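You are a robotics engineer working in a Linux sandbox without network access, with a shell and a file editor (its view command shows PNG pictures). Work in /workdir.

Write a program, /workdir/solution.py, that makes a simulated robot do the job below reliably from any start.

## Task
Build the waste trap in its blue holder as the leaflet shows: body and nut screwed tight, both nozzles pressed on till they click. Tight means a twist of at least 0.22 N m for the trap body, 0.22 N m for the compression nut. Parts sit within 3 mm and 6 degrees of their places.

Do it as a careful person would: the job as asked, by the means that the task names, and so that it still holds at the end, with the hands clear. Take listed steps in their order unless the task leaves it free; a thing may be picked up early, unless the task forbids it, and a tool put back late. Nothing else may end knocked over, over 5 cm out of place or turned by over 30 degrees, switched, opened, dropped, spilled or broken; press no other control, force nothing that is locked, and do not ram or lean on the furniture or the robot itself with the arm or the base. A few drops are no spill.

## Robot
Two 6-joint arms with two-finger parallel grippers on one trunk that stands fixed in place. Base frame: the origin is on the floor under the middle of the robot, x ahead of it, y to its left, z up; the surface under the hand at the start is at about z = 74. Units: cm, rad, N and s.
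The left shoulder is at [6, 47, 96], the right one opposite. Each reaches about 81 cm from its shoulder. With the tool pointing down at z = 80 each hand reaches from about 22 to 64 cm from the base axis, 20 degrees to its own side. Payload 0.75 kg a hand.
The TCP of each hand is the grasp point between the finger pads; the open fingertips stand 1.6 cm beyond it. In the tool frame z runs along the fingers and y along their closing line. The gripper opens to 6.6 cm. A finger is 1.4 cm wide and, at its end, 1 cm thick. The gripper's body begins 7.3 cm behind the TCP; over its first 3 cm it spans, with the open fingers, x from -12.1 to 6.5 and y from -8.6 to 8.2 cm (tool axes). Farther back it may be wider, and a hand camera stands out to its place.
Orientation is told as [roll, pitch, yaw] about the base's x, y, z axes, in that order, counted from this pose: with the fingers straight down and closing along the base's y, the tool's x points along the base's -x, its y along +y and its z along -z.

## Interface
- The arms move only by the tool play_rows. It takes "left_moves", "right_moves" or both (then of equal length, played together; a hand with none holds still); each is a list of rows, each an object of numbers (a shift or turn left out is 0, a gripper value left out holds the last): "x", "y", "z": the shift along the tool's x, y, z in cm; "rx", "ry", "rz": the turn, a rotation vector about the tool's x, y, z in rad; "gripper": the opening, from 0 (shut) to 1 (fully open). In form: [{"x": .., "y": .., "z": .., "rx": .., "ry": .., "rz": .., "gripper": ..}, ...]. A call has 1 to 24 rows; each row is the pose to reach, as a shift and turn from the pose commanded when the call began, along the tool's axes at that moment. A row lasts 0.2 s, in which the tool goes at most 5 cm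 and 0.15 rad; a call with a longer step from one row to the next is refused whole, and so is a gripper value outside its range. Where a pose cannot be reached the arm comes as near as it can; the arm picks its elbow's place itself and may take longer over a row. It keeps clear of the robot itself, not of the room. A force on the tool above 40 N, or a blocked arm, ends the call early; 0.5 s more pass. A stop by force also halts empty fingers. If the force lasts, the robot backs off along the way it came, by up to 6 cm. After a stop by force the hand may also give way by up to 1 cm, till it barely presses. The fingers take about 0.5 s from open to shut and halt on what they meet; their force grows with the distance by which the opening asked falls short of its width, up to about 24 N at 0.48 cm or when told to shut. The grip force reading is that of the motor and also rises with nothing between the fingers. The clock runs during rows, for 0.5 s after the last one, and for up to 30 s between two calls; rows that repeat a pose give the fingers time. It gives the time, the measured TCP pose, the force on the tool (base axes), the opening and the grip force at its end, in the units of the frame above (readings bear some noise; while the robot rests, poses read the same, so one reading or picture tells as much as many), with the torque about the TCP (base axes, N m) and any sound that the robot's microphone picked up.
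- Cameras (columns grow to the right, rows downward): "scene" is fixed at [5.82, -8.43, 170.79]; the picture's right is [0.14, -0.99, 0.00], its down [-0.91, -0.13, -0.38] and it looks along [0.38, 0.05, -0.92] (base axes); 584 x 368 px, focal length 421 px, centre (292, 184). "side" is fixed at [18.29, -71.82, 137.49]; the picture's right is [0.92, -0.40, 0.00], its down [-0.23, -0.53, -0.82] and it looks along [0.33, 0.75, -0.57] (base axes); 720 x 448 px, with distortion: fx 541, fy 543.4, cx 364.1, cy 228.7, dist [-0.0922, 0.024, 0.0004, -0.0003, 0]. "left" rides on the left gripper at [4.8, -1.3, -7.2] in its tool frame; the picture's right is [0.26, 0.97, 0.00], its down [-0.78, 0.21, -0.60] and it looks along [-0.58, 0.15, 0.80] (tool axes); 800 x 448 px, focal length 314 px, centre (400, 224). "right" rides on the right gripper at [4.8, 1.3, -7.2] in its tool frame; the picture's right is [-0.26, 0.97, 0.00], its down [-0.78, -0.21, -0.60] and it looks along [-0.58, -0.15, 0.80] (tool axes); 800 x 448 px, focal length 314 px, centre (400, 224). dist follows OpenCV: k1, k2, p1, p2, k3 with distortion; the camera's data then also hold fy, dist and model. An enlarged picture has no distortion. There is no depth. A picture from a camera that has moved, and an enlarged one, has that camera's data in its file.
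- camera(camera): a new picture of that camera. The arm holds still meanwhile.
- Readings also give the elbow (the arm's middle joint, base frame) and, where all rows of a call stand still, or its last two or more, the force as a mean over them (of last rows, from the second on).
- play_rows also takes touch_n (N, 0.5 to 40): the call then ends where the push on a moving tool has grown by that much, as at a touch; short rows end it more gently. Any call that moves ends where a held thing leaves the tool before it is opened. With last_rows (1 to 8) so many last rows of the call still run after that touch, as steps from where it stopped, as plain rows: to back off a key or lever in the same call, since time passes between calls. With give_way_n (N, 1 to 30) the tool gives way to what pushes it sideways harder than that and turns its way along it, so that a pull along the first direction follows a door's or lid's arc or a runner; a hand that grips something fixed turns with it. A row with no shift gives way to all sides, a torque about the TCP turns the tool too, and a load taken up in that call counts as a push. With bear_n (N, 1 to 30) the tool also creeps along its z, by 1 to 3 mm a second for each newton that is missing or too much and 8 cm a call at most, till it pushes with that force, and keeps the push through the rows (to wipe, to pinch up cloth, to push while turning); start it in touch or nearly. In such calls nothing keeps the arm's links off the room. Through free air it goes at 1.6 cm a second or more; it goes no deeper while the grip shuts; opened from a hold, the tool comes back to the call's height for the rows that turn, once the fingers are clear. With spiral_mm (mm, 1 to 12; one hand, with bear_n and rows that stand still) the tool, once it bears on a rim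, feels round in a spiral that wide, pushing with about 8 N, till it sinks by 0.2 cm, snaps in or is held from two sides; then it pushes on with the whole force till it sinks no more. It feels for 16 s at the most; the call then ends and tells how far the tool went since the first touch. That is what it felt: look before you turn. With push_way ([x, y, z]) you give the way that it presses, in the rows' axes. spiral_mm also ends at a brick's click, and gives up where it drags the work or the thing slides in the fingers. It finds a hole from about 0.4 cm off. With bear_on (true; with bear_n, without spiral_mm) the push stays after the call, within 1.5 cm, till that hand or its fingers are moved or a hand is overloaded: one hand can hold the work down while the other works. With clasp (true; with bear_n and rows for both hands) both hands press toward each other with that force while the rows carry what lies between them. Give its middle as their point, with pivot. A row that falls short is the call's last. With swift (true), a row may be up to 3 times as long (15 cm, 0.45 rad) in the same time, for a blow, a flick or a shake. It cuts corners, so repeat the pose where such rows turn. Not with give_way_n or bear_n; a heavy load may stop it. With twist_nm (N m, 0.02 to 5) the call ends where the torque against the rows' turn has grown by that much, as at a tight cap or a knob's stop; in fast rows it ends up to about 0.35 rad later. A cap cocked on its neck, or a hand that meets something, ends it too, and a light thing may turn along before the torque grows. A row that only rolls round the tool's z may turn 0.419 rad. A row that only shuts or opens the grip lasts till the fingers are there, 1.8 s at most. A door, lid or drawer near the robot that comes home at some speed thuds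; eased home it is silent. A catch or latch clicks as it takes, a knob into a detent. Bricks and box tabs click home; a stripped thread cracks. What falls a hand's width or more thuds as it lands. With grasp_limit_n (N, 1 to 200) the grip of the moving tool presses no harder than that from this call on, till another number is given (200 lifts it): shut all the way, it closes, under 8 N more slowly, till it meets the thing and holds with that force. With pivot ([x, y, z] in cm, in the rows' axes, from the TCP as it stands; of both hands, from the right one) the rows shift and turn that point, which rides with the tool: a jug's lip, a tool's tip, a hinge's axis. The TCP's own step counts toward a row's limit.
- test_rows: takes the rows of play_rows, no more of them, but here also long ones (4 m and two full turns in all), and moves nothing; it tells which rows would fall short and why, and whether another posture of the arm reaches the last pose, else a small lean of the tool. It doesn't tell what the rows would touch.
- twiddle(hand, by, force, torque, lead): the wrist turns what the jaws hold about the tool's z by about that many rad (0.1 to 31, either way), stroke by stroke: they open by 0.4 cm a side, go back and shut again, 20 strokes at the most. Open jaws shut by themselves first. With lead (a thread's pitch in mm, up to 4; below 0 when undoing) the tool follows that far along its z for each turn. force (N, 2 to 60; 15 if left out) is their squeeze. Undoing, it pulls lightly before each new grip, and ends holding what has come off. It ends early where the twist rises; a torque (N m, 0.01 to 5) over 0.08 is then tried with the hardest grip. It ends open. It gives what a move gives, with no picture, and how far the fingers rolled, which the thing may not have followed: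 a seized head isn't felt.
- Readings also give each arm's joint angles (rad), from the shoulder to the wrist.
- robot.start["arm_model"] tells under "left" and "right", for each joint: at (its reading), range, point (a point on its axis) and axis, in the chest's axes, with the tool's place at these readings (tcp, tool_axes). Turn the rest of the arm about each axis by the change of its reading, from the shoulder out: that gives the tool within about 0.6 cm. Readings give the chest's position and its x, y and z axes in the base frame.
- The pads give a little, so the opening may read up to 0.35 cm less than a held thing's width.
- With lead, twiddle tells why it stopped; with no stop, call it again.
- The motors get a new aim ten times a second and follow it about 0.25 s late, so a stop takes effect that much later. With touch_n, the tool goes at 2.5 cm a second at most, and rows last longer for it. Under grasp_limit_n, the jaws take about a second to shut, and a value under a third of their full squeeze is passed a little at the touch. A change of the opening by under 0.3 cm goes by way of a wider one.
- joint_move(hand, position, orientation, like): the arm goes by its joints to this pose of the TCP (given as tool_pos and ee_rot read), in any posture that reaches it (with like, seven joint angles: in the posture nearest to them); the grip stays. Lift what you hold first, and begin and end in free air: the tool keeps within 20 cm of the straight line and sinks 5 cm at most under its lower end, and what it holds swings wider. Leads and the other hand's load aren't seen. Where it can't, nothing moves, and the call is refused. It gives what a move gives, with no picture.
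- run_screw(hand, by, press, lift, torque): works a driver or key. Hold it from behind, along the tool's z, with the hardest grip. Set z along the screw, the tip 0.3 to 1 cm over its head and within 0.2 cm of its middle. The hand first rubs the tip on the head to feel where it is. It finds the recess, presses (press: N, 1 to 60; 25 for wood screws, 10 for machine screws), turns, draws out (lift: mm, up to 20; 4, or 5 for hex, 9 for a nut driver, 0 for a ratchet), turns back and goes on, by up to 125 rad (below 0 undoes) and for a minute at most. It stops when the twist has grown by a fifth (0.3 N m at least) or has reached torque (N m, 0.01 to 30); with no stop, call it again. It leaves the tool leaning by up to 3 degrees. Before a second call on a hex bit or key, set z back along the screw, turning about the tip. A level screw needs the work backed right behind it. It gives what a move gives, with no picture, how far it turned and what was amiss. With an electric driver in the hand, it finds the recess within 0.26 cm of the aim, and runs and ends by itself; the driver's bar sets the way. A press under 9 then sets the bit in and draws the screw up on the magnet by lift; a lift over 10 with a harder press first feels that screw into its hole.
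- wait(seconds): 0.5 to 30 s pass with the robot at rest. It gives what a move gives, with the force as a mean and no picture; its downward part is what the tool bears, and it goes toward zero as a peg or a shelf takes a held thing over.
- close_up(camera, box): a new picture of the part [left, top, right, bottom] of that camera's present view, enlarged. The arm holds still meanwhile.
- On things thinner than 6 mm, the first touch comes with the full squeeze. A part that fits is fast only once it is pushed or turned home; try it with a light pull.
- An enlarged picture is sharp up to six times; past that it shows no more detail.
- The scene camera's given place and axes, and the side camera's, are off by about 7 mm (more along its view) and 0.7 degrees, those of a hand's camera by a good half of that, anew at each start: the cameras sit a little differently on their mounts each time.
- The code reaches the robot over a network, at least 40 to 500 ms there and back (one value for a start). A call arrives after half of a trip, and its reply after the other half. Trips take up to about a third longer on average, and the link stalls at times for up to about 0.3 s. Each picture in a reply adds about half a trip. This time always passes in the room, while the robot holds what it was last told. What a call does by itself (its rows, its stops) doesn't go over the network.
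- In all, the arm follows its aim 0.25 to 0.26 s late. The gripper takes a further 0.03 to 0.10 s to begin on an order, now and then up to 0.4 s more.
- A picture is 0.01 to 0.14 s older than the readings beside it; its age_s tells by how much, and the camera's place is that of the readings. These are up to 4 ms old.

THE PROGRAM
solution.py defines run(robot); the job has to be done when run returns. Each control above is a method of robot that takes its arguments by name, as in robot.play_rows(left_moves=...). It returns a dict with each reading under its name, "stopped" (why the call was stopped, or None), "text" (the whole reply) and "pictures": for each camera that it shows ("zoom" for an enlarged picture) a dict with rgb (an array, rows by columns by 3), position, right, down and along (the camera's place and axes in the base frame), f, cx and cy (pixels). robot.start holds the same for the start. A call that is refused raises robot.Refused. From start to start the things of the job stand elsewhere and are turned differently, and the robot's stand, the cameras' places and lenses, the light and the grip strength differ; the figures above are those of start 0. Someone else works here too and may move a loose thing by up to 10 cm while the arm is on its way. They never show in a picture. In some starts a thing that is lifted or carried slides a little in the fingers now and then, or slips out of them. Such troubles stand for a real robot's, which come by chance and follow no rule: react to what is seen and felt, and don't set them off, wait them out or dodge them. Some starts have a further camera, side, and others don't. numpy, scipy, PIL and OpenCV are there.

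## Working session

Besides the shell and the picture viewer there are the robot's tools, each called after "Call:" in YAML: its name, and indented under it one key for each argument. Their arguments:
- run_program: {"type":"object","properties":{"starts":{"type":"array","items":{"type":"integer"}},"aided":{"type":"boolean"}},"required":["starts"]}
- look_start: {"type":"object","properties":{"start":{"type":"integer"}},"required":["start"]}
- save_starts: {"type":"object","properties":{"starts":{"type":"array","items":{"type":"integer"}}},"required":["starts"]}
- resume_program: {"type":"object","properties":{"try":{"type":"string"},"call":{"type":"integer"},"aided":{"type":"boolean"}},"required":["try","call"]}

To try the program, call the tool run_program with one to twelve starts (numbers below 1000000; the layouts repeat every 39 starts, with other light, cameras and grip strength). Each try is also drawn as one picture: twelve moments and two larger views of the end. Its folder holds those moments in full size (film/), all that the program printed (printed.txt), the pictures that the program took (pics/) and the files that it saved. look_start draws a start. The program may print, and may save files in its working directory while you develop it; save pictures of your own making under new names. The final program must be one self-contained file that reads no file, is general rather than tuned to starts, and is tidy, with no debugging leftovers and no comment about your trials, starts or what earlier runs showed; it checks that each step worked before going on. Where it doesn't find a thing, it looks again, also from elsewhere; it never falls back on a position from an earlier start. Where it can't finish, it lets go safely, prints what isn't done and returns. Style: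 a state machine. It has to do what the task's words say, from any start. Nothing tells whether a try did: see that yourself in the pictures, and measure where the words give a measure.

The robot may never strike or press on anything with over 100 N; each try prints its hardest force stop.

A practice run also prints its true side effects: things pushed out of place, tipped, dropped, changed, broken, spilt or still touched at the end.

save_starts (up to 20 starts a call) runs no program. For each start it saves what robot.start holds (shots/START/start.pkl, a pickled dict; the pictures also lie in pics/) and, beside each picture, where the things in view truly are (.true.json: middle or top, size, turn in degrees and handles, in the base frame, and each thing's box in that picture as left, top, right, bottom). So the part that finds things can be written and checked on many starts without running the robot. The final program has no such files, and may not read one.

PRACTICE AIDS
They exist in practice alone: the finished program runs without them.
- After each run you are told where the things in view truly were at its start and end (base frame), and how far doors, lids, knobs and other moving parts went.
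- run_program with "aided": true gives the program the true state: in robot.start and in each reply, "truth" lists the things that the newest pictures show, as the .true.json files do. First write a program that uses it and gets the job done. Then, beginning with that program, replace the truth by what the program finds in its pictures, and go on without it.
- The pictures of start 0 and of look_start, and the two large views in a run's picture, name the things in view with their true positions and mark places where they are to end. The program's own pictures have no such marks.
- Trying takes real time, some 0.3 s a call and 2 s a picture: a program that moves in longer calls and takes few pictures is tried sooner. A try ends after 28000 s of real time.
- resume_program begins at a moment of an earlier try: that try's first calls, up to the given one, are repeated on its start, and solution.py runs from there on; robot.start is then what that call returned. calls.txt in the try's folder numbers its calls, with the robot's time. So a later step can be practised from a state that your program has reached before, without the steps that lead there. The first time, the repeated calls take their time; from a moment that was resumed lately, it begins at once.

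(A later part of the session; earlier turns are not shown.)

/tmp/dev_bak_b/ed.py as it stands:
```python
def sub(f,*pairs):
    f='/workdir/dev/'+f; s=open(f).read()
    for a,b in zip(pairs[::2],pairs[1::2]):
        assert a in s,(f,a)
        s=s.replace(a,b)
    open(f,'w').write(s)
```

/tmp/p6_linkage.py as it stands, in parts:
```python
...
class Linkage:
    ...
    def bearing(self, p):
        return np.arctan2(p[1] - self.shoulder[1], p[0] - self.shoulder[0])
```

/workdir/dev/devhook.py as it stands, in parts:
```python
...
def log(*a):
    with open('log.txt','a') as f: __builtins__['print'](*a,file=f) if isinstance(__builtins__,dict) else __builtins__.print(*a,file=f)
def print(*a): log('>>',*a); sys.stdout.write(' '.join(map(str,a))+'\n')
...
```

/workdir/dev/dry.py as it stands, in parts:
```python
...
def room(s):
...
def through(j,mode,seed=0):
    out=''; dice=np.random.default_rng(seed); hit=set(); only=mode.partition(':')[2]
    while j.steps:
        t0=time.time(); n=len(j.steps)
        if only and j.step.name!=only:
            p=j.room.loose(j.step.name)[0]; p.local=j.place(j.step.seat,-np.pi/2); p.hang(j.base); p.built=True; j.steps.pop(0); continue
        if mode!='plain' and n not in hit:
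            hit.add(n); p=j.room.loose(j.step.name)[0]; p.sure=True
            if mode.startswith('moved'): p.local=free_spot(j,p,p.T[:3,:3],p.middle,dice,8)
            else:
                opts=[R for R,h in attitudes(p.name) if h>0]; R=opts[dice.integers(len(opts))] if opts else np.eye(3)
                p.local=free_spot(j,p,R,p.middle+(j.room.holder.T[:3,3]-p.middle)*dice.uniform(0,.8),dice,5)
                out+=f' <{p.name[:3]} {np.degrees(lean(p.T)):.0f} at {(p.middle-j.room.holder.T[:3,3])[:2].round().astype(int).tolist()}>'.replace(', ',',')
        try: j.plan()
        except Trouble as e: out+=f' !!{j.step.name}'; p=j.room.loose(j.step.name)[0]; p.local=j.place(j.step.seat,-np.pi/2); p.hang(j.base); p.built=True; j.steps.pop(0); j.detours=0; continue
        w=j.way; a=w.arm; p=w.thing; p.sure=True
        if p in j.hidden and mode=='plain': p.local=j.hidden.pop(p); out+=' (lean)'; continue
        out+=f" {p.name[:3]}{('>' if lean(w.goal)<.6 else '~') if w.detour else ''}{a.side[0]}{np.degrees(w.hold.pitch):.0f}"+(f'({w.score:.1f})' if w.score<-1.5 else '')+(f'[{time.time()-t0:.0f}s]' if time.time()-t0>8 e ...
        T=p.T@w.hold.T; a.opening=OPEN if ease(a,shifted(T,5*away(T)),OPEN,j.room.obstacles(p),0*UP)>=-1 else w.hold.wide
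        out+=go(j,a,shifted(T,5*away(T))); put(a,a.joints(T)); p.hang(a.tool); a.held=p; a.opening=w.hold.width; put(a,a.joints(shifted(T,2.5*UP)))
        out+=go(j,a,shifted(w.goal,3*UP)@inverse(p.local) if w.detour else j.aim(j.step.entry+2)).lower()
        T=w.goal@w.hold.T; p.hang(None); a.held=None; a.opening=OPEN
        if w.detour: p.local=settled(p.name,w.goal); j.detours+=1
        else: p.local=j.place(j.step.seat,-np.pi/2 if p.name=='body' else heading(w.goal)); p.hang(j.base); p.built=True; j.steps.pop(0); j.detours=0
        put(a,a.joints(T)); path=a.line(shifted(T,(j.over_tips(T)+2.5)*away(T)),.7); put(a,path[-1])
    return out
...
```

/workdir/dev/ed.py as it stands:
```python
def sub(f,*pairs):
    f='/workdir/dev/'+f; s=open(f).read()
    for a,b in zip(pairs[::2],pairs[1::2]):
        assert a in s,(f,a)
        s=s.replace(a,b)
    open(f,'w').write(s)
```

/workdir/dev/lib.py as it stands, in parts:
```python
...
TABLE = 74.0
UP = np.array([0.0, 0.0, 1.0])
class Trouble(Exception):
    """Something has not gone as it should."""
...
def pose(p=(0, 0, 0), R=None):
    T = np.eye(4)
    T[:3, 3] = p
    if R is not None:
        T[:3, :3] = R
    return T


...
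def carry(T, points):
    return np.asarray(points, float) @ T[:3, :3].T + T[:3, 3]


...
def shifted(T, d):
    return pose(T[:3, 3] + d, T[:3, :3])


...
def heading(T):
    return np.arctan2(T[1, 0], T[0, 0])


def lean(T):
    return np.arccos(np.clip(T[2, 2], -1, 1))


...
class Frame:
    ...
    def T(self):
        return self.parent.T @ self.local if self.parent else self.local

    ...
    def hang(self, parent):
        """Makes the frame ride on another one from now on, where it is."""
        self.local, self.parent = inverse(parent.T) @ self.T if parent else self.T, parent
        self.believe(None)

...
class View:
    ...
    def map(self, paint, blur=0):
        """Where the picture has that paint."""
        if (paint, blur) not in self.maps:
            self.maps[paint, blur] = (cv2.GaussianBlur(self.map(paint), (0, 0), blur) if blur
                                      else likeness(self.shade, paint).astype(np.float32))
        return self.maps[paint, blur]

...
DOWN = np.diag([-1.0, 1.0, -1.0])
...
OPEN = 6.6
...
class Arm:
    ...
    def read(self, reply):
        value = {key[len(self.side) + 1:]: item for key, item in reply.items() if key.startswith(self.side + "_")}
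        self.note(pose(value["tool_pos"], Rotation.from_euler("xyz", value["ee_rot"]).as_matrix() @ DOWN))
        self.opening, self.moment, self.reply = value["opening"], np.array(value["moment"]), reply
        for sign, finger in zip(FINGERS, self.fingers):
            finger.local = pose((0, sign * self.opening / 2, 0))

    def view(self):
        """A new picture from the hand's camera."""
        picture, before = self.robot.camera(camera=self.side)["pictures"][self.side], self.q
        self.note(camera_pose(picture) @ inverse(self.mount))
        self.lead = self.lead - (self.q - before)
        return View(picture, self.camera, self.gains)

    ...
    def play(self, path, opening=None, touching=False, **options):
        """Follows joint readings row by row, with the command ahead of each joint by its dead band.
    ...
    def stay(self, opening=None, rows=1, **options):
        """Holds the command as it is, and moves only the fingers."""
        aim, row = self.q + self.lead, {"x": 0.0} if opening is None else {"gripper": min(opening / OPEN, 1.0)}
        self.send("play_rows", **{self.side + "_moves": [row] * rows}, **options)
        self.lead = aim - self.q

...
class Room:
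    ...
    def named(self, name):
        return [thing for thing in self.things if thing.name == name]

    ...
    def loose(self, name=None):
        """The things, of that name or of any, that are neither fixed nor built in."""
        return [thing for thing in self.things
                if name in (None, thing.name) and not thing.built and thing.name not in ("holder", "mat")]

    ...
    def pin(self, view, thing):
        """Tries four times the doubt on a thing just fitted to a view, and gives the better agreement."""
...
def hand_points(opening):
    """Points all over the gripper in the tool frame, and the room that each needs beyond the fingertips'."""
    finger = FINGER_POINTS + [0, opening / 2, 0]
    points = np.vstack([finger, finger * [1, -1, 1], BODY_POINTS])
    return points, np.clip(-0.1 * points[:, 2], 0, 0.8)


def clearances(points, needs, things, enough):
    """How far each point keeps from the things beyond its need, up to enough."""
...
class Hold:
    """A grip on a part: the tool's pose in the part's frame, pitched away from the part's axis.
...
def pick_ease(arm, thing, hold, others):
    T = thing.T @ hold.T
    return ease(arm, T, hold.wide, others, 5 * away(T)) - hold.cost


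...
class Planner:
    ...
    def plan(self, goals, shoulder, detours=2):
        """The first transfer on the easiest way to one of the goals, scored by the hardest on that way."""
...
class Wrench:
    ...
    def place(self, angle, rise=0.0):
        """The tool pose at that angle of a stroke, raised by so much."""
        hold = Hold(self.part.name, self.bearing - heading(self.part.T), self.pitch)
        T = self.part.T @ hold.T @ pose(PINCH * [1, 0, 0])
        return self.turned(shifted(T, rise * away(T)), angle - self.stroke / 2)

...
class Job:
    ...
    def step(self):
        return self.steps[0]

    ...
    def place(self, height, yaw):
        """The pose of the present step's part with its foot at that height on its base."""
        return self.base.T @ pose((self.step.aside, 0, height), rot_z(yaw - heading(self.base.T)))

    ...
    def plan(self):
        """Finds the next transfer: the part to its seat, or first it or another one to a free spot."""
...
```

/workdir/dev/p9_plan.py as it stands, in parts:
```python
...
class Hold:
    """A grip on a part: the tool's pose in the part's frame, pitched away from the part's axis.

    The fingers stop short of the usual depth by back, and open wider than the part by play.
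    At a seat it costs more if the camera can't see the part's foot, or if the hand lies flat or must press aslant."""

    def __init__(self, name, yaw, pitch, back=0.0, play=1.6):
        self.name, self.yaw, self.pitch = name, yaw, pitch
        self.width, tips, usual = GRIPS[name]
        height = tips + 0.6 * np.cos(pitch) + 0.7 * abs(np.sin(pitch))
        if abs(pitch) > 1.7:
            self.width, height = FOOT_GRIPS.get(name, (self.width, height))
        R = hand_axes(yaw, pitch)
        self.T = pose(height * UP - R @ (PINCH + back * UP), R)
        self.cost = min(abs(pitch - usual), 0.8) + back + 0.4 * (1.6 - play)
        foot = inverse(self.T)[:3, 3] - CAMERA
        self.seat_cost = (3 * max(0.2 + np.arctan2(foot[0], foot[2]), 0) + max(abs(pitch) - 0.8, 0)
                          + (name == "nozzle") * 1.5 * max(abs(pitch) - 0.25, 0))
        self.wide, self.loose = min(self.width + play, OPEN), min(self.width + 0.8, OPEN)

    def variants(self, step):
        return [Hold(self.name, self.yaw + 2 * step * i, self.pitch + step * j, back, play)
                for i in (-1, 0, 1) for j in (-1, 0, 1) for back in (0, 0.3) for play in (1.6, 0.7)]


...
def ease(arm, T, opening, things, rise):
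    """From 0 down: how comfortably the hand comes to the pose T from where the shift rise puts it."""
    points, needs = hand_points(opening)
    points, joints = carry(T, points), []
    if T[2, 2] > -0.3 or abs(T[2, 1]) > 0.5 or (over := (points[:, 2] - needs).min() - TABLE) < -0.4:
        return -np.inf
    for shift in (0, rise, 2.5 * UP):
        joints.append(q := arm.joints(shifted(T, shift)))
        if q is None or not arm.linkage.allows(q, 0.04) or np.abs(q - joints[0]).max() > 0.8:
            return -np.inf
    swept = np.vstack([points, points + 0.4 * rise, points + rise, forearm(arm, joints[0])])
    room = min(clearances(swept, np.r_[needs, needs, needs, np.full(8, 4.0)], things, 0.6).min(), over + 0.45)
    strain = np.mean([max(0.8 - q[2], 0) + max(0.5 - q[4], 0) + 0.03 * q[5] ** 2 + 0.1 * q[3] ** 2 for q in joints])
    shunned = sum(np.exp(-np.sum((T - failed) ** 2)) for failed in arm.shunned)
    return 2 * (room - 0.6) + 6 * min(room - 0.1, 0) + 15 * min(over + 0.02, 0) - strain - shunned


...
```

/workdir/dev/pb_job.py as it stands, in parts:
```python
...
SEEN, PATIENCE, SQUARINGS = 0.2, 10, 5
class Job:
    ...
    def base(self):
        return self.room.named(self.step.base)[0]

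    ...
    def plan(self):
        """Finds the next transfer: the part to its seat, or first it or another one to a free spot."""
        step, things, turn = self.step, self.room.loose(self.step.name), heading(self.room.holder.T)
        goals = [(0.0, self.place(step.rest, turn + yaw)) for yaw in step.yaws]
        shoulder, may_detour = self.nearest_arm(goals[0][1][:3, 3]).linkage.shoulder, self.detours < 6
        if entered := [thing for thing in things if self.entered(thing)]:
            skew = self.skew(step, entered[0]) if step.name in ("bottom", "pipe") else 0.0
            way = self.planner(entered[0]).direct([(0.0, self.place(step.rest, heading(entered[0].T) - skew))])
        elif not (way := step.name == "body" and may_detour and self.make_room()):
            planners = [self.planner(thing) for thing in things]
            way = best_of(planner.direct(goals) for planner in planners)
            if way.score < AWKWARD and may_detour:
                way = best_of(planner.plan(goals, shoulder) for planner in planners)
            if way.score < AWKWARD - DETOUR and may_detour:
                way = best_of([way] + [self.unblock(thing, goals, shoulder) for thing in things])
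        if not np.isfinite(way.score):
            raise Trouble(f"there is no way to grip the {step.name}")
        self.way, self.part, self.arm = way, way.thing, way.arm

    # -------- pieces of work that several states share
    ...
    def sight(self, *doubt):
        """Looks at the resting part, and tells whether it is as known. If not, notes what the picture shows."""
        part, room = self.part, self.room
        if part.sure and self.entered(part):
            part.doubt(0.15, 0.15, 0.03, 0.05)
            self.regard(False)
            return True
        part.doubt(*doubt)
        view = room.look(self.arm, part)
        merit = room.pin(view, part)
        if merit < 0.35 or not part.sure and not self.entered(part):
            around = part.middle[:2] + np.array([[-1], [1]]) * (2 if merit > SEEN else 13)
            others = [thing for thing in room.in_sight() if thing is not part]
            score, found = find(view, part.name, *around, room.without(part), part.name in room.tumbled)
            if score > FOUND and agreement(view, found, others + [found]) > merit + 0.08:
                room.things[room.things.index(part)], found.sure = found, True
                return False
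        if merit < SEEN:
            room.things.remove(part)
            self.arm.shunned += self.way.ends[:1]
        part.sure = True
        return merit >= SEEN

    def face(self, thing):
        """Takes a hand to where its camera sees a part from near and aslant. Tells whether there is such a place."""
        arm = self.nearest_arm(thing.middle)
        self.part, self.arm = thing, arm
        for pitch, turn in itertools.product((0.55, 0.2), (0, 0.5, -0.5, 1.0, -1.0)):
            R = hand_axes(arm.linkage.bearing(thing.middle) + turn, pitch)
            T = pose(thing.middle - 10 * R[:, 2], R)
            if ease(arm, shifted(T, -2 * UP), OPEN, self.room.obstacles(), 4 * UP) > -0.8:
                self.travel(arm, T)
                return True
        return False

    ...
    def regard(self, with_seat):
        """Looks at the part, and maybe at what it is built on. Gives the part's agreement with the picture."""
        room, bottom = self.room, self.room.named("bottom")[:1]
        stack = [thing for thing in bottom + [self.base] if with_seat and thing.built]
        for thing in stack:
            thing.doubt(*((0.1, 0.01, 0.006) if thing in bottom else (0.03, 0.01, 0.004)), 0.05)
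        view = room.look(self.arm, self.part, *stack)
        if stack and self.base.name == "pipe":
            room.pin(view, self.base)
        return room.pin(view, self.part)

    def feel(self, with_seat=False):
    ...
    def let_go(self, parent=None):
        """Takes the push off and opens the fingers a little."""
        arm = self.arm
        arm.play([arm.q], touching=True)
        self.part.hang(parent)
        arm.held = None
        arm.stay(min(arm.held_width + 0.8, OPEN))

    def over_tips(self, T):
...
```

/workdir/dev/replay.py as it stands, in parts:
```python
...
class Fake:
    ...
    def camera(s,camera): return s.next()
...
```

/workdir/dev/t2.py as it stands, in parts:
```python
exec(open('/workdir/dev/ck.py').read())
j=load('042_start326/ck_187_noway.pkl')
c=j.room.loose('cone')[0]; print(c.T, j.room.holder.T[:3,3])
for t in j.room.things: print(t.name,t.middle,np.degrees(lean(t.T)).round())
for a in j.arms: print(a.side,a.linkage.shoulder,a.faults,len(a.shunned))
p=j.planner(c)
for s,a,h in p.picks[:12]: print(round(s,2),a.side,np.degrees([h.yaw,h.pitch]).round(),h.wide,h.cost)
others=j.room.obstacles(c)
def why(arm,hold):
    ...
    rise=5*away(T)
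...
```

```bash
cd /workdir/dev; cat >> t2.py <<'E'
arm=j.arms[1]
print('bearing',np.degrees(arm.linkage.bearing(c.middle)), np.linalg.norm((c.middle-arm.linkage.shoulder)))
for yaw in range(-30,120,15):
  for pitch in (0.2,.35,.5,.7,.9,1.05,1.2):
    h=Hold('cone',np.radians(yaw),pitch); w=why(arm,h)
    if w[1][0]: print(yaw,pitch,round(pick_ease(arm,c,h,others),2),*w)
E
python3 t2.py | tail -n +45; cat p6_linkage.py
```

```text
0 0.7 -inf T22 -0.75 T21 0.31 over -0.64 reach [np.True_, np.True_, np.True_] [ 0.6   1.06  1.   -0.42  0.35  0.97] {'nozzle': np.float64(-0.91)}
0 0.9 -inf T22 -0.61 T21 0.31 over -0.66 reach [np.True_, np.True_, np.True_] [ 0.65  1.05  1.13 -1.34  0.28  1.89] {'nozzle': np.float64(-0.77), 'neighbours': np.float64(0.27)}
0 1.05 -inf T22 -0.50 T21 0.31 over -1.43 reach [np.True_, np.True_, np.True_] [ 0.68  1.08  1.17 -1.85  0.39  2.41] {'nozzle': np.float64(-1.15), 'neighbours': np.float64(0.11)}
0 1.2 -inf T22 -0.37 T21 0.31 over -2.88 reach [np.True_, np.True_, np.True_] [ 0.71  1.13  1.17 -2.07  0.56  2.64] {'nozzle': np.float64(-1.05), 'neighbours': np.float64(0.09)}
15 0.5 -inf T22 -0.81 T21 0.30 over -0.64 reach [np.True_, np.True_, np.True_] [0.52 1.11 0.86 0.22 0.54 0.11] {'nozzle': np.float64(-0.02)}
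30 0.5 -inf T22 -0.77 T21 0.28 over -0.58 reach [np.True_, np.True_, np.True_] [ 0.47  1.11  0.87  0.5   0.55 -0.39] {'nozzle': np.float64(-0.19), 'neighbours': np.float64(0.03)}
30 0.7 -inf T22 -0.64 T21 0.28 over -0.57 reach [np.True_, np.True_, np.True_] [ 0.48  1.05  1.11  1.06  0.25 -0.96] {'nozzle': np.float64(-0.99), 'neighbours': np.float64(-0.34)}
30 0.9 -inf T22 -0.49 T21 0.28 over -1.50 reach [np.True_, np.True_, np.True_] [ 0.5   1.04  1.25  2.34  0.26 -2.22] {'nozzle': np.float64(-1.23), 'neighbours': np.float64(-1.67)}
30 1.05 -inf T22 -0.36 T21 0.28 over -2.93 reach [np.True_, np.True_, np.True_] [ 0.51  1.08  1.3   2.77  0.44 -2.63] {'nozzle': np.float64(-1.34), 'neighbours': np.float64(-1.95)}
30 1.2 -inf T22 -0.22 T21 0.28 over -4.32 reach [np.True_, np.True_, np.True_] [ 0.53  1.13  1.31  2.95  0.63 -2.79] {'board': np.float64(0.35), 'nozzle': np.float64(-1.41), 'neighbours': np.float64(-2.55)}
45 0.7 -inf T22 -0.60 T21 0.24 over -0.42 reach [np.True_, np.True_, np.True_] [ 0.42  1.1   1.04  1.23  0.46 -1.34] {'board': np.float64(0.47), 'nozzle': np.float64(-0.05), 'neighbours': np.float64(-0.94)}
45 0.9 -inf T22 -0.44 T21 0.24 over -2.07 reach [np.True_, np.True_, np.True_] [ 0.42  1.1   1.18  1.91  0.48 -2.01] {'board': np.float64(0.5), 'nozzle': np.float64(-0.85), 'neighbours': np.float64(-2.68)}
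45 1.05 -inf T22 -0.30 T21 0.24 over -3.49 reach [np.True_, np.True_, np.True_] [ 0.42  1.14  1.22  2.26  0.6  -2.34] {'board': np.float64(0.52), 'nozzle': np.float64(-1.3), 'neighbours': np.float64(-4.52)}
# ---------------------------------------------------------------- arm geometry

UPPER_ARM, FOREARM, WRIST = np.array([5.955, 0.0, 30.0]), 30.0, 19.97
DOWN = np.diag([-1.0, 1.0, -1.0])


def hand_axes(yaw, pitch=0.0):
    """Tool axes with the fingers down, then swung toward the heading yaw by pitch."""
    return rot_z(yaw) @ rot_y(-pitch) @ DOWN


class Linkage:
    """The six joints of one arm."""

    def __init__(self, model, chest):
        self.shoulder = np.array(model["point"][1]) + chest
        self.sense = -np.sign(model["axis"][0][2])
        self.limits = np.delete(np.array(model["range"]), 2, axis=0)

    def chain(self, q):
        """Elbow, wrist and tool pose at joint angles q."""
        R = rot_z(-self.sense * q[0]) @ rot_y(q[1])
        elbow = self.shoulder + R @ UPPER_ARM
        R = R @ rot_y(q[2] - np.pi / 2)
        wrist = elbow + FOREARM * R[:, 0]
        R = R @ rot_x(-self.sense * q[3]) @ rot_y(q[4]) @ rot_x(-self.sense * q[5])
        return elbow, wrist, pose(wrist + WRIST * R[:, 0], R @ rot_y(np.pi / 2))

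    def tool(self, q):
        return self.chain(q)[2]

    def solve(self, T):
        """Joint angles for a tool pose, elbow up and wrist bent down, or None beyond reach."""
        w = T[:3, 3] - WRIST * T[:3, 2] - self.shoulder
        upper, span = np.linalg.norm(UPPER_ARM), np.linalg.norm(w)
        if not 12 < span < upper + FOREARM - 0.01:
            return None
        bearing, r = np.arctan2(w[1], w[0]), np.hypot(w[0], w[1])
        tip = np.arctan2(r, w[2]) - np.arccos((upper ** 2 + span ** 2 - FOREARM ** 2) / (2 * upper * span))
        slope = np.arctan2(upper * np.cos(tip) - w[2], r - upper * np.sin(tip))
        q1 = tip - np.arctan2(UPPER_ARM[0], UPPER_ARM[2])
        W = (rot_z(bearing) @ rot_y(slope)).T @ T[:3, :3] @ rot_y(-np.pi / 2)
        rolls = np.arctan2(W[1, 0], -W[2, 0]), np.arctan2(W[0, 1], W[0, 2])
        return np.array([-self.sense * bearing, q1, slope + np.pi / 2 - q1, -self.sense * rolls[0],
                         np.arccos(np.clip(W[0, 0], -1, 1)), -self.sense * rolls[1]])

    def allows(self, q, margin=0.0):
        """Whether q keeps off the joints' stops, a stretched elbow and a straight wrist."""
        inside = (q > self.limits[:, 0] + 0.03 + margin) & (q < self.limits[:, 1] - 0.03 - margin)
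        return inside.all() and q[2] > 0.36 + margin and q[4] > 0.15 + margin

    def bearing(self, p):
        return np.arctan2(p[1] - self.shoulder[1], p[0] - self.shoulder[0])
```

```bash
cd /workdir; python3 - <<'E'
import glob,re,collections,numpy as np
S=collections.defaultdict(list)
for f in sorted(glob.glob('runs/0[23]*/log.txt')):
    if int(f[5:8])<28: continue
    st=None
    for l in open(f):
        m=re.match(r'^([a-z_]+) \[(\d+)\] t=\d+ ?(\w*)',l)
        if m: st=(m[1],m[3]); n=m[2]; continue
        m=re.match(r'^  [.?] pin (\w+) ([\d.]+)(?: -> ([\d.]+))?',l)
        if m and st and st[0] in('check','hover'): S[st+(m[1],)].append((float(m[3] or m[2]),f[5:-8],n))
for k,v in sorted(S.items()):
    v.sort(); a=np.array([x[0] for x in v]); print(k,len(a),'pct1,5,50',np.percentile(a,[1,5,50]).round(2),v[:3])
E
```

```text
('check', 'body', 'body') 81 pct1,5,50 [0.32 0.43 0.57] [(0.2, '034_start279', '204'), (0.35, '034_start279', '250'), (0.39, '034_start290', '153')]
('check', 'bottom', 'bottom') 52 pct1,5,50 [0.39 0.49 0.59] [(0.33, '034_start279', '44'), (0.44, '034_start282', '39'), (0.49, '028_start200', '39')]
('check', 'catcher', 'catcher') 40 pct1,5,50 [0.35 0.37 0.42] [(0.33, '037_start16', '62'), (0.37, '028_start207', '63'), (0.37, '028_start217', '63')]
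('check', 'cone', 'cone') 39 pct1,5,50 [0.56 0.59 0.66] [(0.55, '037_start69', '281'), (0.57, '034_start279', '278'), (0.59, '028_start217', '190')]
('check', 'nozzle', 'nozzle') 68 pct1,5,50 [0.38 0.4  0.47] [(0.38, '028_start195', '473'), (0.38, '034_start279', '469'), (0.39, '028_start207', '394')]
('check', 'nozzle', 'pipe') 68 pct1,5,50 [0.26 0.28 0.59] [(0.25, '034_start279', '498'), (0.26, '028_start211', '436'), (0.27, '034_start280', '568')]
('check', 'nut', 'nut') 79 pct1,5,50 [0.44 0.47 0.56] [(0.39, '028_start209', '221'), (0.45, '028_start217', '217'), (0.47, '028_start206', '267')]
('check', 'pipe', 'pipe') 53 pct1,5,50 [0.35 0.41 0.6 ] [(0.32, '034_start279', '383'), (0.37, '028_start217', '302'), (0.39, '037_start73', '594')]
('check', 'seal', 'seal') 41 pct1,5,50 [0.61 0.64 0.78] [(0.61, '038_start69', '100'), (0.62, '034_start286', '140'), (0.64, '034_start275', '100')]
('check', 'valve', 'pipe') 66 pct1,5,50 [0.38 0.4  0.6 ] [(0.37, '034_start279', '439'), (0.38, '034_start280', '501'), (0.38, '034_start290', '403')]
('check', 'valve', 'valve') 66 pct1,5,50 [0.33 0.39 0.53] [(0.32, '037_start30', '517'), (0.34, '034_start277', '377'), (0.36, '034_start283', '408')]
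('check', 'washer', 'pipe') 32 pct1,5,50 [0.24 0.32 0.45] [(0.22, '034_start279', '528'), (0.3, '028_start207', '469'), (0.33, '034_start280', '592')]
('check', 'washer', 'washer') 32 pct1,5,50 [0.59 0.62 0.69] [(0.58, '034_start290', '512'), (0.62, '028_start217', '431'), (0.62, '034_start277', '498')]
('hover', 'body', 'body') 80 pct1,5,50 [0.31 0.45 0.54] [(0.3, '034_start279', '192'), (0.31, '034_start279', '192'), (0.41, '034_start275', '146')]
('hover', 'bottom', 'bottom') 104 pct1,5,50 [0.4  0.43 0.53] [(0.39, '034_start275', '33'), (0.4, '034_start275', '33'), (0.42, '028_start209', '26')]
('hover', 'catcher', 'catcher') 80 pct1,5,50 [0.36 0.37 0.41] [(0.36, '028_start215', '55'), (0.36, '028_start215', '55'), (0.36, '034_start275', '60')]
('hover', 'cone', 'cone') 84 pct1,5,50 [0.42 0.5  0.6 ] [(0.42, '034_start279', '266'), (0.42, '034_start279', '266'), (0.46, '028_start207', '177')]
('hover', 'nozzle', 'nozzle') 132 pct1,5,50 [0.34 0.38 0.47] [(0.33, '028_start195', '447'), (0.34, '028_start195', '447'), (0.34, '034_start280', '542')]
('hover', 'nozzle', 'pipe') 132 pct1,5,50 [0.36 0.42 0.57] [(0.34, '028_start211', '416'), (0.35, '034_start280', '542'), (0.38, '028_start211', '416')]
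('hover', 'nut', 'nut') 78 pct1,5,50 [0.34 0.36 0.44] [(0.34, '028_start217', '202'), (0.34, '028_start217', '202'), (0.35, '028_start206', '256')]
('hover', 'pipe', 'pipe') 66 pct1,5,50 [0.35 0.4  0.52] [(0.34, '037_start27', '348'), (0.36, '037_start27', '348'), (0.4, '034_start279', '365')]
('hover', 'seal', 'seal') 82 pct1,5,50 [0.62 0.7  0.79] [(0.62, '037_start69', '89'), (0.62, '038_start69', '85'), (0.65, '037_start69', '89')]
('hover', 'valve', 'pipe') 132 pct1,5,50 [0.36 0.39 0.57] [(0.29, '034_start279', '425'), (0.36, '028_start195', '389'), (0.36, '034_start279', '425')]
('hover', 'valve', 'valve') 132 pct1,5,50 [0.35 0.4  0.48] [(0.34, '034_start280', '483'), (0.34, '034_start280', '483'), (0.36, '028_start203', '361')]
('hover', 'washer', 'pipe') 62 pct1,5,50 [0.28 0.34 0.53] [(0.27, '034_start279', '511'), (0.29, '034_start279', '511'), (0.3, '034_start280', '577')]
('hover', 'washer', 'washer') 62 pct1,5,50 [0.41 0.54 0.66] [(0.4, '034_start280', '577'), (0.42, '034_start280', '577'), (0.54, '034_start290', '498')]
```

```bash
cd /workdir; sed -n 395,425p runs/040_start333/calls.txt | tr '\n' ';'; cat runs/040_start333/printed.txt; cat dev/pa_wrench.py
```

```text
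395 930.2 s play_rows;396 931.6 s play_rows;397 933.0 s play_rows;398 934.4 s play_rows;399 935.8 s play_rows;400 936.8 s play_rows;401 939.6 s play_rows;402 942.6 s play_rows;403 943.9 s play_rows;404 944.2 s camera;405 951.9 s play_rows;406 952.2 s camera;407 960.1 s play_rows;408 960.4 s camera;409 960.9 s close_up;410 961.4 s close_up;411 961.8 s close_up;412 962.3 s close_up;413 997.5 s play_rows;414 997.8 s camera;415 1001.6 s play_rows;416 1001.9 s camera;417 1005.7 s play_rows;418 1007.4 s play_rows;419 1008.6 s play_rows;420 1010.8 s play_rows;421 1011.1 s camera;422 1017.6 s play_rows;423 1017.9 s camera;424 1021.8 s play_rows;425 1022.9 s play_rows;Setback: the nozzle isn't home yet
Setback: the fingers haven't got the nozzle as they should
Setback: the nozzle isn't at its place
Setback: the nozzle isn't at its place
Setback: the nozzle isn't at its place
Setback: there is no way to grip the nozzle
Setback: there is no way to grip the nozzle
Setback: there is no way to grip the nozzle
Setback: there is no way to grip the nozzle
Setback: there is no way to grip the nozzle
Not done: nozzle, washer
# ---------------------------------------------------------------- screwing

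# The hand's pitch and the angle of its strokes, the handiest first.
SWINGS = ((0.0, 5.4), (0.3, 2.1), (0.5, 2.1))
# The rise that takes the fingertips over a part's top, and the torque that counts as tight.
CLEAR, TIGHT = 2.4, 0.38


class Wrench:
    """A hand that screws a part down in strokes. Angles count clockwise from a stroke's beginning.

    Where it reaches the part upright, its last joint alone turns. Farther out it leans back and swings round it."""

    def __init__(self, arm, part):
        self.arm, self.part, self.bearing = arm, part, arm.linkage.bearing(part.middle)
        self.roll = -arm.linkage.sense * np.eye(6)[5]
        for self.pitch, self.stroke in SWINGS:
            if (q := arm.joints(self.place(0.0, CLEAR))) is not None and arm.linkage.allows(q, 0.1):
                return
        raise Trouble("the thread is out of reach")

    @property
    def done(self):
        return wrap(self.bearing - heading(self.arm.tool.T @ pose(R=DOWN))) + self.stroke / 2

    def turned(self, T, angle):
        """The tool pose T turned about the part."""
        if not self.pitch and (q := self.arm.joints(T)) is not None:
            return self.arm.true(q + angle * self.roll)
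        axis = pose(carry(self.part.T, UP * GRIPS[self.part.name][1]))
        return axis @ pose(R=rot_z(-angle)) @ inverse(axis) @ T

    def place(self, angle, rise=0.0):
        """The tool pose at that angle of a stroke, raised by so much."""
        hold = Hold(self.part.name, self.bearing - heading(self.part.T), self.pitch)
        T = self.part.T @ hold.T @ pose(PINCH * [1, 0, 0])
        return self.turned(shifted(T, rise * away(T)), angle - self.stroke / 2)

    def follow(self, poses, **options):
        path = [self.arm.joints(T) for T in poses]
        if any(q is None for q in path):
            raise Trouble("the thread is out of reach")
        return self.arm.play(path, **options)

    def swing_back(self):
        """Takes the open hand over the part to the stroke's beginning."""
        self.arm.move(self.place(self.done, CLEAR), 0.6)
        self.follow(self.place(angle, CLEAR) for angle in np.linspace(self.done, 0, int(self.done / 0.1) + 2)[1:])

    def wind(self, angle, rate, twist_nm):
        """Turns the gripped part under a light push along its thread. Tells whether the twist rose by so much."""
        arm, feed = self.arm, THREAD_PITCH / (2 * np.pi)
        poses = [shifted(self.turned(arm.tool.T, turn), -UP * (0.3 + feed * turn))
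                 for turn in np.linspace(0, angle, int(abs(angle) / rate) + 2)[1:]]
        return not self.follow(poses, touching=True, twist_nm=twist_nm)

    def tighten(self):
        """Adds torque in small steps of the last joint, and tells whether it has come up to tight.

        A leaning hand first swings on against the stop, since its last joint also feels the part bend."""
        arm = self.arm
        if self.pitch and not self.wind(min(0.25, self.stroke + 0.1 - self.done), 0.011, TIGHT - 0.08):
            return False
        for _ in range(8):
            if arm.torque < TIGHT:
                arm.command([arm.q + arm.lead + 0.018 * self.roll] * 2)
        return arm.torque >= TIGHT

    def pull(self, brisk):
        """Makes one stroke, slowly beyond the angle brisk. Tells whether the part has come tight."""
        for _ in range(20):
            if (left := self.stroke - self.done) < 0.2:
                return False
            angle, rate = (brisk - self.done, self.stroke / 45) if brisk - self.done > 0.5 else (0.8, 0.035)
            rose = self.wind(min(angle, left), rate, 0.12) or not self.pitch and self.arm.torque > 0.2
            if rose and self.tighten():
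                return True
        raise Trouble(f"the {self.part.name} doesn't turn")
```

```bash
cd /workdir/dev; cat d2.sh; cat > t3.py <<'E'
exec(open('/workdir/dev/dry.py').read().split("if __name__")[0])
for s in map(int,ARGS):
    j=room(s); out=f'{s:2d}'
    while j.steps:
        if j.step.name in('nozzle','valve'):
            j.plan(); w=j.way; T=w.goal@w.hold.T; pipe=j.room.named('pipe')[0]
            c=clearances(carry(shifted(T,-.5*UP),hand_points(w.hold.loose)[0]),0*hand_points(2)[1],[pipe],2).min()
            out+=f" | {w.thing.name[0]}{'>' if w.detour else ' '}{w.arm.side[0]} {w.score:5.1f} p{np.degrees(w.hold.pitch):3.0f} h{np.degrees(heading(T@pose(R=DOWN))):4.0f}"
            p=w.thing
        else: p=j.room.loose(j.step.name)[0]
        p.local=j.place(j.step.seat,-np.pi/2); p.hang(j.base); p.built=True; j.steps.pop(0)
    print(out,flush=True)
E
(python3 t3.py $(seq 0 2 36) > /tmp/a0.txt &  python3 t3.py $(seq 1 2 36) > /tmp/a1.txt; wait); sort -n /tmp/a0.txt /tmp/a1.txt > /tmp/before.txt; cat /tmp/before.txt
```

```text
cd /workdir/dev; cat p[0-9a-z]_*.py > lib.py; m=$1; shift; A=(); B=(); i=0; for s in "$@"; do if ((i++%2)); then B+=($s); else A+=($s); fi; done
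export OMP_NUM_THREADS=1 OPENBLAS_NUM_THREADS=1; python3 dry.py $m ${A[@]} > /tmp/a.txt 2>&1 & python3 dry.py $m ${B[@]} > /tmp/b.txt 2>&1; wait; cat /tmp/a.txt /tmp/b.txt | sort -s -n
 1 | v r  -0.6 p 11 h  60 | v r  -0.7 p 20 h  60 | n r  -0.0 p  6 h  60 | n r  -0.6 p 20 h  60
 3 | v r  -1.3 p 40 h  30 | v l  -0.8 p 20 h -60 | n r  -0.0 p  6 h  60 | n r  -0.1 p 11 h  60
 5 | v r  -0.6 p 11 h  61 | v r  -1.0 p 29 h  76 | n r  -0.0 p  6 h  61 | n l  -1.8 p  0 h -48
 7 | v l  -1.0 p 29 h -75 | v l  -1.2 p 40 h -45 | n l  -0.1 p 11 h -60 | n>r  -1.1 p  6 h  75
 9 | v l  -0.8 p 20 h -60 | v l  -1.3 p 40 h -30 | n l  -0.2 p 11 h -60 | n l  -0.8 p 29 h -60
11 | v r  -0.6 p 11 h  44 | v l  -1.5 p 29 h -46 | n r  -0.0 p  6 h  59 | n r  -0.5 p 20 h  59
13 | v l  -0.6 p 11 h -60 | v l  -0.9 p 29 h -45 | n l  -0.1 p 11 h -60 | n>r  -1.3 p 20 h 135
15 | v r  -0.5 p 11 h  61 | v r  -0.8 p 20 h  61 | n r  -0.0 p  6 h  61 | n r  -0.5 p 20 h  61
17 | v r  -0.5 p 11 h  45 | v r  -0.8 p 20 h  60 | n r  -0.0 p  6 h  45 | n r  -1.4 p 29 h  60
19 | v r  -0.6 p 11 h  44 | v l  -0.5 p 11 h -46 | n r  -0.0 p  6 h  59 | n l  -1.5 p 40 h -61
21 | v r  -0.6 p 11 h  45 | v r  -1.0 p 29 h  75 | n r  -0.0 p  6 h  45 | n r  -0.5 p 20 h  60
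23 | v l  -0.5 p 11 h -61 | v l  -1.3 p  6 h -46 | n r  -0.5 p 20 h  59 | n l  -3.3 p -2 h -57
25 | v r  -0.5 p 11 h  60 | v r  -1.2 p 29 h  75 | n r  -0.1 p 11 h  60 | n l  -1.4 p 20 h -60
27 | v r  -1.3 p 40 h  59 | v l  -1.2 p 40 h -45 | n l  -0.2 p 11 h -60 | n>r  -1.2 p 11 h  45
29 | v r  -0.7 p 11 h  46 | v l  -0.7 p 20 h -44 | n r  -0.3 p 11 h  61 | n>r  -2.4 p 53 h  90
31 | v l  -0.5 p 11 h -60 | v l  -0.8 p 20 h -30 | n l  -0.0 p  6 h -60 | n>r  -1.3 p 29 h  90
33 | v r  -0.6 p 11 h  45 | v r  -3.2 p 55 h -38 | n r  -0.0 p  6 h  45 | n r  -0.0 p  6 h  60
35 | v r  -0.7 p 20 h  60 | v l  -1.3 p 40 h -30 | n l  -0.2 p 11 h -60 | n>r  -1.2 p  6 h  75Traceback (most recent call last):
  File "/workdir/dev/t3.py", line 6, in <module>
    j.plan(); w=j.way; T=w.goal@w.hold.T; pipe=j.room.named('pipe')[0]
    ~~~~~~^^
  File "<string>", line 1816, in plan
Trouble: there is no way to grip the nozzle
```

```bash
cd /workdir/dev; python3 - <<'E'
from ed import sub
sub('dry.py', '''+(f'({w.score:.1f})' if w.score<-1.5 else '')''', '''+(f"h{np.degrees(heading(w.goal@w.hold.T@pose(R=DOWN))):.0f}" if p.name in('valve','nozzle') and not w.detour else '')+(f'({w.score:.1f})' if w.score<-1.5 else '')''')
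E
time bash d2.sh plain $(seq 0 36) > /tmp/before.txt; cat /tmp/before.txt
```

```text
Still running in the background as job /tmp/bash_jobs.1000/fa4a8e286d7d (pid 7249).
```

```bash
cd /workdir/dev; python3 - <<'E'
from ed import sub
sub('p9_plan.py', '''- TABLE) < -0.4:''', '''- TABLE) < -0.9:''',
 '''        self.wide, self.loose = min(self.width + play, OPEN), min(self.width + 0.8, OPEN)
''', '''        self.wide = min(self.width + play, OPEN)
        self.loose = min(self.width + (2.0 if name in ("valve", "nozzle") else 0.8), OPEN)
''',
'''    The fingers stop short of the usual depth by back, and open wider than the part by play.
''','''    The fingers stop short of the usual depth by back, come open wider than the part by play, and leave it loose.
''')
sub('pb_job.py', '''        arm.stay(min(arm.held_width + 0.8, OPEN))
''', '''        arm.stay(self.way.hold.loose)
''',
'''        if not np.isfinite(way.score):
            raise Trouble(f"there is no way to grip the {step.name}")
        self.way, self.part, self.arm = way, way.thing, way.arm
''','''        self.way = way
        if not np.isfinite(way.score):
            self.room.tumbled.add(step.name)
            for thing in things:
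                thing.sure = False
            raise Trouble(f"there is no way to grip the {step.name}")
        self.part, self.arm = way.thing, way.arm
''',
'''        part.sure = True
        return merit >= SEEN
''','''        ray, sunk = part.middle - view.camera.T[:3, 3], TABLE - carry(part.T, part.solid.corners)[:, 2].min()
        if lean(part.T) > 0.1 and sunk > 0:
            part.local = shifted(part.local, ray * sunk / min(ray[2], -3.0))
        part.sure = True
        return merit >= SEEN
''',
'''        for pitch, turn in itertools.product((0.55, 0.2), (0, 0.5, -0.5, 1.0, -1.0)):
''','''        for pitch, turn in itertools.product((0.55, 0.2), np.roll((0, 0.5, -0.5, 1.0, -1.0), -int(self.setbacks / 3))):
''',
'''        if stack and self.base.name == "pipe":
            room.pin(view, self.base)
        return room.pin(view, self.part)
''','''        if stack and self.base.name == "pipe" and room.pin(view, self.base) < 0.13:
            self.setbacks = PATIENCE
            raise Trouble("the pipe has left the trap")
        return room.pin(view, self.part)
''')
E
cat p1_solid.py | sed -n 1,60p; grep -n "class Frame" -A48 p2_fit.py
```

```text
# ---------------------------------------------------------------- shapes

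(NOTHING, MAT, SLATE, SAGE, WHITE, GREY, YELLOW, RED, GREEN, BLUE, BLACK, STEEL) = range(12)


class Lathe:
    """A piece turned about its z axis. The profile runs outward along the foot, up, and in again."""

    def __init__(self, profile, paint, at=None):
        self.paint, self.at = paint, np.eye(4) if at is None else at
        profile = np.array(profile, float)
        self.a, self.b = profile, np.roll(profile, -1, axis=0)
        run = self.b - self.a
        self.normal = unit(np.stack([run[:, 1], -run[:, 0]], axis=1))
        self.real = np.maximum(self.a[:, 0], self.b[:, 0]) > 1e-6
        ring = [[np.cos(t), np.sin(t)] for t in np.arange(12) * np.pi / 6]
        line = np.vstack([np.linspace(a, b, int(np.linalg.norm(b - a) / 2.5) + 2)[:-1] for a, b in zip(self.a, self.b)])
        self.corners = carry(self.at, [[r * c, r * s, z] for r, z in line for c, s in ring])

    def cast(self, eye, rays):
        """Distance to the first hit of each ray, and the surface normal there."""
        o, d = carry(inverse(self.at), eye), rays @ self.at[:3, :3]
        a, b, n = self.a[self.real], self.b[self.real], self.normal[self.real]
        flat = np.abs(n[:, 0]) < 1e-6
        slope = -n[:, 1] / np.where(flat, 1, n[:, 0])
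        r0, dr = a[:, 0] + slope * (o[2] - a[:, 1]), slope * d[:, 2:]
        dd, od = (d[:, :2] ** 2).sum(axis=1, keepdims=True), (d[:, :2] @ o[:2])[:, None]
        A, B, C = dd - dr * dr, od - r0 * dr, o[:2] @ o[:2] - r0 * r0
        with np.errstate(all="ignore"):
            t = (-B - np.sign(n[:, 0]) * np.sqrt(B * B - A * C)) / A
            t = np.where(flat, (a[:, 1] - o[2]) / d[:, 2:], t)
            r, z = np.sqrt(o[:2] @ o[:2] + 2 * od * t + dd * t * t), o[2] + t * d[:, 2:]
            run = b - a
            share = ((r - a[:, 0]) * run[:, 0] + (z - a[:, 1]) * run[:, 1]) / (run ** 2).sum(axis=1)
            on = np.abs((r - a[:, 0]) * n[:, 0] + (z - a[:, 1]) * n[:, 1]) < 1e-3
            t = np.where(on & (share >= 0) & (share <= 1) & (t > 0), t, np.inf)
        k = t.argmin(axis=1)
        t = t[np.arange(len(k)), k]
        out = unit((o + np.where(np.isfinite(t), t, 0)[:, None] * d)[:, :2])
        return t, np.column_stack([out * n[k, :1], n[k, 1]]) @ self.at[:3, :3].T

    def distance(self, points):
        """How far points are from the piece, with its hollows filled."""
        local, outer = carry(inverse(self.at), points), self.normal[:, 0] > 0.05
        a, b = self.a[outer], self.b[outer]
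        beside = np.hypot(local[:, :1], local[:, 1:2]) - np.maximum(a[:, 0], b[:, 0])
        beyond = np.maximum(a[:, 1] - local[:, 2:], local[:, 2:] - b[:, 1])
        inside = np.minimum(np.maximum(beside, beyond), 0)
        return (np.hypot(np.maximum(beside, 0), np.maximum(beyond, 0)) + inside).min(axis=1)

    def edges(self, eye, gap):
        """Points and tangents along the creases and outlines that may show from eye."""
        o = carry(inverse(self.at), eye)
        far, bearing = np.hypot(o[0], o[1]) + 1e-9, np.arctan2(o[1], o[0])
        points, tangents = [], []
        for i, ((r, z), n, before) in enumerate(zip(self.a, self.normal, np.roll(self.normal, 1, axis=0))):
            if r > 1e-6:
                count = int(np.clip(2 * np.pi * r / gap, 10, 72))
                t = (np.arange(count) + 0.5) * 2 * np.pi / count
                outward = far * np.cos(t) - r
3:class Frame:
4-    """A pose on a parent frame, or in the base frame. With a solid, it is a thing in the room.
5-
6-    Its spread tells how far a fit may move it from its mean. With no spread it is fixed."""
7-
8-    def __init__(self, local, parent=None, solid=None):
9-        self.local, self.parent, self.solid, self.fitted_spread = local, parent, solid, None
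10-        self.believe(None)
11-
12-    @property
13-    def T(self):
14-        return self.parent.T @ self.local if self.parent else self.local
15-
16-    def chain(self):
17-        return self.parent.chain() + [self] if self.parent else [self]
18-
19-    def hang(self, parent):
20-        """Makes the frame ride on another one from now on, where it is."""
21-        self.local, self.parent = inverse(parent.T) @ self.T if parent else self.T, parent
22-        self.believe(None)
23-
24-    def believe(self, spread):
25-        """Takes six standard deviations in the frame's own axes, or their covariance."""
26-        self.mean = self.local
27-        self.spread = np.diag(np.square(spread)) if np.ndim(spread) == 1 else spread
28-
29-    def drift(self):
30-        return twist(inverse(self.mean) @ self.local)
31-
32-
33-# For each paint: the range of its log brightness, its two tints, and how far these scatter.
34-PAINTS = {
35-    MAT: (4.2, 4.8, 0.103, -0.006, 0.015),
36-    SLATE: (3.7, 4.7, -0.083, -0.003, 0.02),
37-    SAGE: (4.4, 5.1, 0.005, 0.028, 0.01),
38-    WHITE: (4.75, 5.6, 0.038, 0.002, 0.014),
39-    GREY: (4.1, 4.95, 0.007, -0.002, 0.013),
40-    YELLOW: (4.3, 5.2, 0.36, 0.073, 0.045),
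41-    RED: (3.8, 4.8, 0.36, -0.14, 0.05),
42-    GREEN: (3.7, 4.7, -0.083, 0.225, 0.05),
43-    BLUE: (3.4, 4.8, -0.31, -0.05, 0.06),
44-    BLACK: (2.0, 4.0, 0.03, 0.003, 0.025),
45-    STEEL: (4.7, 5.7, 0.01, 0.0, 0.03),
46-}
47-MAT_COLOUR, WHITE_TINT = np.array([112.0, 94.0, 80.0]), np.float32([1.06, 1.0, 0.94])
48-USUAL_LIGHT = {MAT: 4.62, SLATE: 4.35, SAGE: 4.9, WHITE: 5.08}
49-
50-
51-def shades(rgb):
```

```bash
cd /workdir/dev; cat /tmp/before.txt | cut -c1-230; (bash d2.sh plain $(seq 0 36) > /tmp/after.txt 2>&1 &)
```

```text
0  botr11 catl11 seal20 bodl20[37s] conl20 nutr-11 pip~r-100(-2.9) pipr-72(-1.5) valr20h60 noz>r6(-2.6)[14s] valr-43h-45(-1.9) nozr20h60 nozl40h-60(-1.9) wasr11
1  botl11 catl6 seal6 bodl0 (lean) conl40 nutr6 pipr20 valr20h60 valr11h60 nozr20h60 nozr6h60 wasl6
2  botr29 catl29 seal29 con>r6 pip>r0(-1.7) bodr20[11s] conr29 nutr29 pipr0 vall20h-60 valr29h45 nozr6h60 nozr6h45 wasr6
3  botr11 catr20 seal29 bodr29[9s] conr40(-1.5) nutr0 pipr6 vall20h-60 valr40h30 nozr6h60 nozr6h45 wasr6
4  botl11 catr6 seal6 bodl0 conl25 nutl-11 pipr11 valr20h60 valr52h135(-1.8) nozr20h60 nozl29h-60(-1.6) wasl6
5  botl11 catl6 seal6 noz>l6[10s] bodl0 pip>r6(-2.3) conr29 nutr29 pipr11 valr20h61 valr29h61 nozl6h-59 nozr6h61 wasr11
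6  botl11 catl6 seal6 was>l6[8s] bodl0 (lean) conl40 nutr20 pipr40(-1.8) vall29h-45 valr20h60 nozl20h-60 nozr20h60 wasl6
7  botl11 catl6 seal6 was>l29 bodl0 conl11 nutl11 pip>r29(-2.1) pipl11 vall29h-30 vall40h0 nozl6h-45 nozr40h60 wasl6
8  botl11 catl11 seal20 con>l11 was>r6[11s] bodl11 conl20 nutr11 pipr20 valr11h60 vall29h-75 nozl20h-60 nozr6h45 wasr6
9  botl11 catl6 seal6 con>l20 (lean) bodl0[13s] conl6 nutr29 pipr29 vall20h-45 valr11h60 nozl6h-45 nozl29h-60 wasl-31(-1.7)
10  botl11 catl6 seal6 was>l20 bodl0 conl20 nutl0 pipr40(-1.9) vall40h-30 vall52h15(-1.8) nozr40h75 nozr20h60 wasl6
11  botl11 catl11 seal15(-1.8) bodl11[11s] conl29 nutl20 pip~r-95(-2.9) pip~r123(-2.2) pipl-66(-1.5) valr20h59 valr-11h-31 nozr20h59 nozr6h44 wasr11
12  botl11 catl6 seal6 bodl0[9s] (lean) conl50(-1.7)[8s] nutl6 pipr29 vall11h-45 valr20h60 nozl20h-60 nozr40h60(-1.6) wasr48(-2.5)
13  botl11 catl6 seal6 bodl0[12s] conl20 nutl0 pipl29 vall11h-60 vall29h-45 nozl11h-60 noz>r20 nozl6h-45 wasl6
14  botr40 catl6 seal11 bodl0[11s] (lean) noz>r6(-6.2) conr36(-5.5) nutl29 pipl29 vall11h-30 vall20h-60 nozl6h-45 nozr40h60 wasl6
15  botl11 catr6 seal6 was>l6[8s] bodl0 conl6 nutr6 pip~r-97(-2.7)[15s] pipr-72(-2.0) valr20h61 valr11h61 nozr20h61 nozr6h61 wasl6
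16  botl11 catl6 seal15(-2.5) con>l6 bodl6 conl6 nutr29 pipr20 vall11h-46 valr11h44 nozl20h-61 nozl20h-61 wasl11
17  botl11 catl11 seal20 bodl11[9s] conl20 nutr0 pipl40(-2.1) valr11h45 valr20h60 nozr6h45 nozr29h60 wasl20
18  botl11 catl6 seal6 nut>l0 was>l6 bodl0 conl6 nutl0 pipl20 valr11h60 valr29h75 nozr11h60 nozl-11h-60 wasl6
19  botr11 catl6 seal20 bodl11[12s] conr11 nutr6 pipr20 valr11h44 vall11h-46 nozr6h44 nozl40h-61 (lean) wasr16
20  botr11 catl20 seal20 val>r11 bodr0 conr40 nutr29 pip~r100(-2.1) pipl-54 valr11h61 valr11h46 nozr6h61 nozr6h46 wasr20
21  botl11 catl11 seal20 bodl11 conl11 nutr0 pipr11 valr11h45 valr29h75 nozr6h45 nozr20h60 (lean) wasr63(-2.1)[33s]
22  botl11 catl6 seal6 bodl0[10s] conl29 nutr29 pipl6 vall11h-44 vall-11h-134 nozl6h-44 nozr20h61 wasr29
23  botl11 catl6 seal6 con>l0 noz>l6[9s] bodl0[12s] conl6 nutl0 pip~r100(-2.2) pipr-66 vall11h-46 vall6h-61 nozl6h-46 nozr20h59 wasl6
24  botl11 catl6 seal6 val>r20 noz>l6[13s] bodl11[13s] conr20 nutr0 pipr0 valr11h45 vall20h-60 nozr6h45 nozl6h-60 wasr-11
25  botl11 catl6 seal6 pip>l0 bodl0 conl6 nutr11 pipl0 valr29h75 valr11h60 nozl20h-60 nozr11h60 wasl6
26  botl11 catl6 seal6 con>r25(-2.5) was>l6[12s] bodl0[10s] conl6 nutr20 pipr29 vall20h-45 valr20h60 nozl-11h-120 nozr20h60 wasl6
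27  botl11 catl6 seal11 con>l6 was>l6[10s] bodl0[8s] conl6 nutl0 pipr52(-2.4) vall40h-45 valr40h59 nozl11h-60 nozr40h59 wasl6
28  botl11 catl6 seal6 was>l29[25s] bodl0[25s] conr31 nutl6 pipr29 valr40h90(-1.6) valr20h60 nozl6h-45 nozr20h60 wasl6
29  botl11 catl11 seal20 bodl11[13s] conr27 nutr20 pipr29 vall20h-44 valr11h46 nozr40h76 noz>r57(-2.3) nozr11h61 wasl20
30  botl11 catl11 seal20 noz>r52(-2.3)[12s] was>l6[13s] bodl11[12s] conr20 nutr20 pipr-72(-1.6) valr40h90(-1.5) valr54h75(-1.9)[15s] nozl11h-60 nozr11h60 wasl20
31  botl11 catl6 seal6 was>l6[9s] bodl0 conl20 nutl0 pipl40(-1.9) vall11h-30 vall20h-60 nozl6h-45 nozr40h60 wasl6
32  botr11 catl20 seal20 nut>r6 bodl20 conr29 nutr0 pipr0 valr11h60 valr11h45 nozr6h60 nozr-11h60 wasr11
33  botr11 catl20 seal20 nut>r6 pip>r0(-1.7) val>r11 bodr20[9s] conr40(-1.6) nutr-11 pipr0 valr11h60 valr11h45 nozr6h60 nozr6h45 wasr6
34  botl11 catl11 seal11 bodl11 conl20 nutl20 pipl40(-2.0) vall20h-45 valr11h45 nozr40h75 nozr20h60 wasl20
35  botl11 catl6 seal6 pip>l6 bodl0 conl40 nutr29 pipl6 valr20h60 vall40h-30 nozl11h-60 noz>r6 nozl11h-60 wasl6
36  botl11 catl6 seal6 was>l6 bodl0 conl25 nutr20 pipr40(-1.9) valr40h89 valr20h59 nozl20h-61 nozr20h59 wasl6
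```

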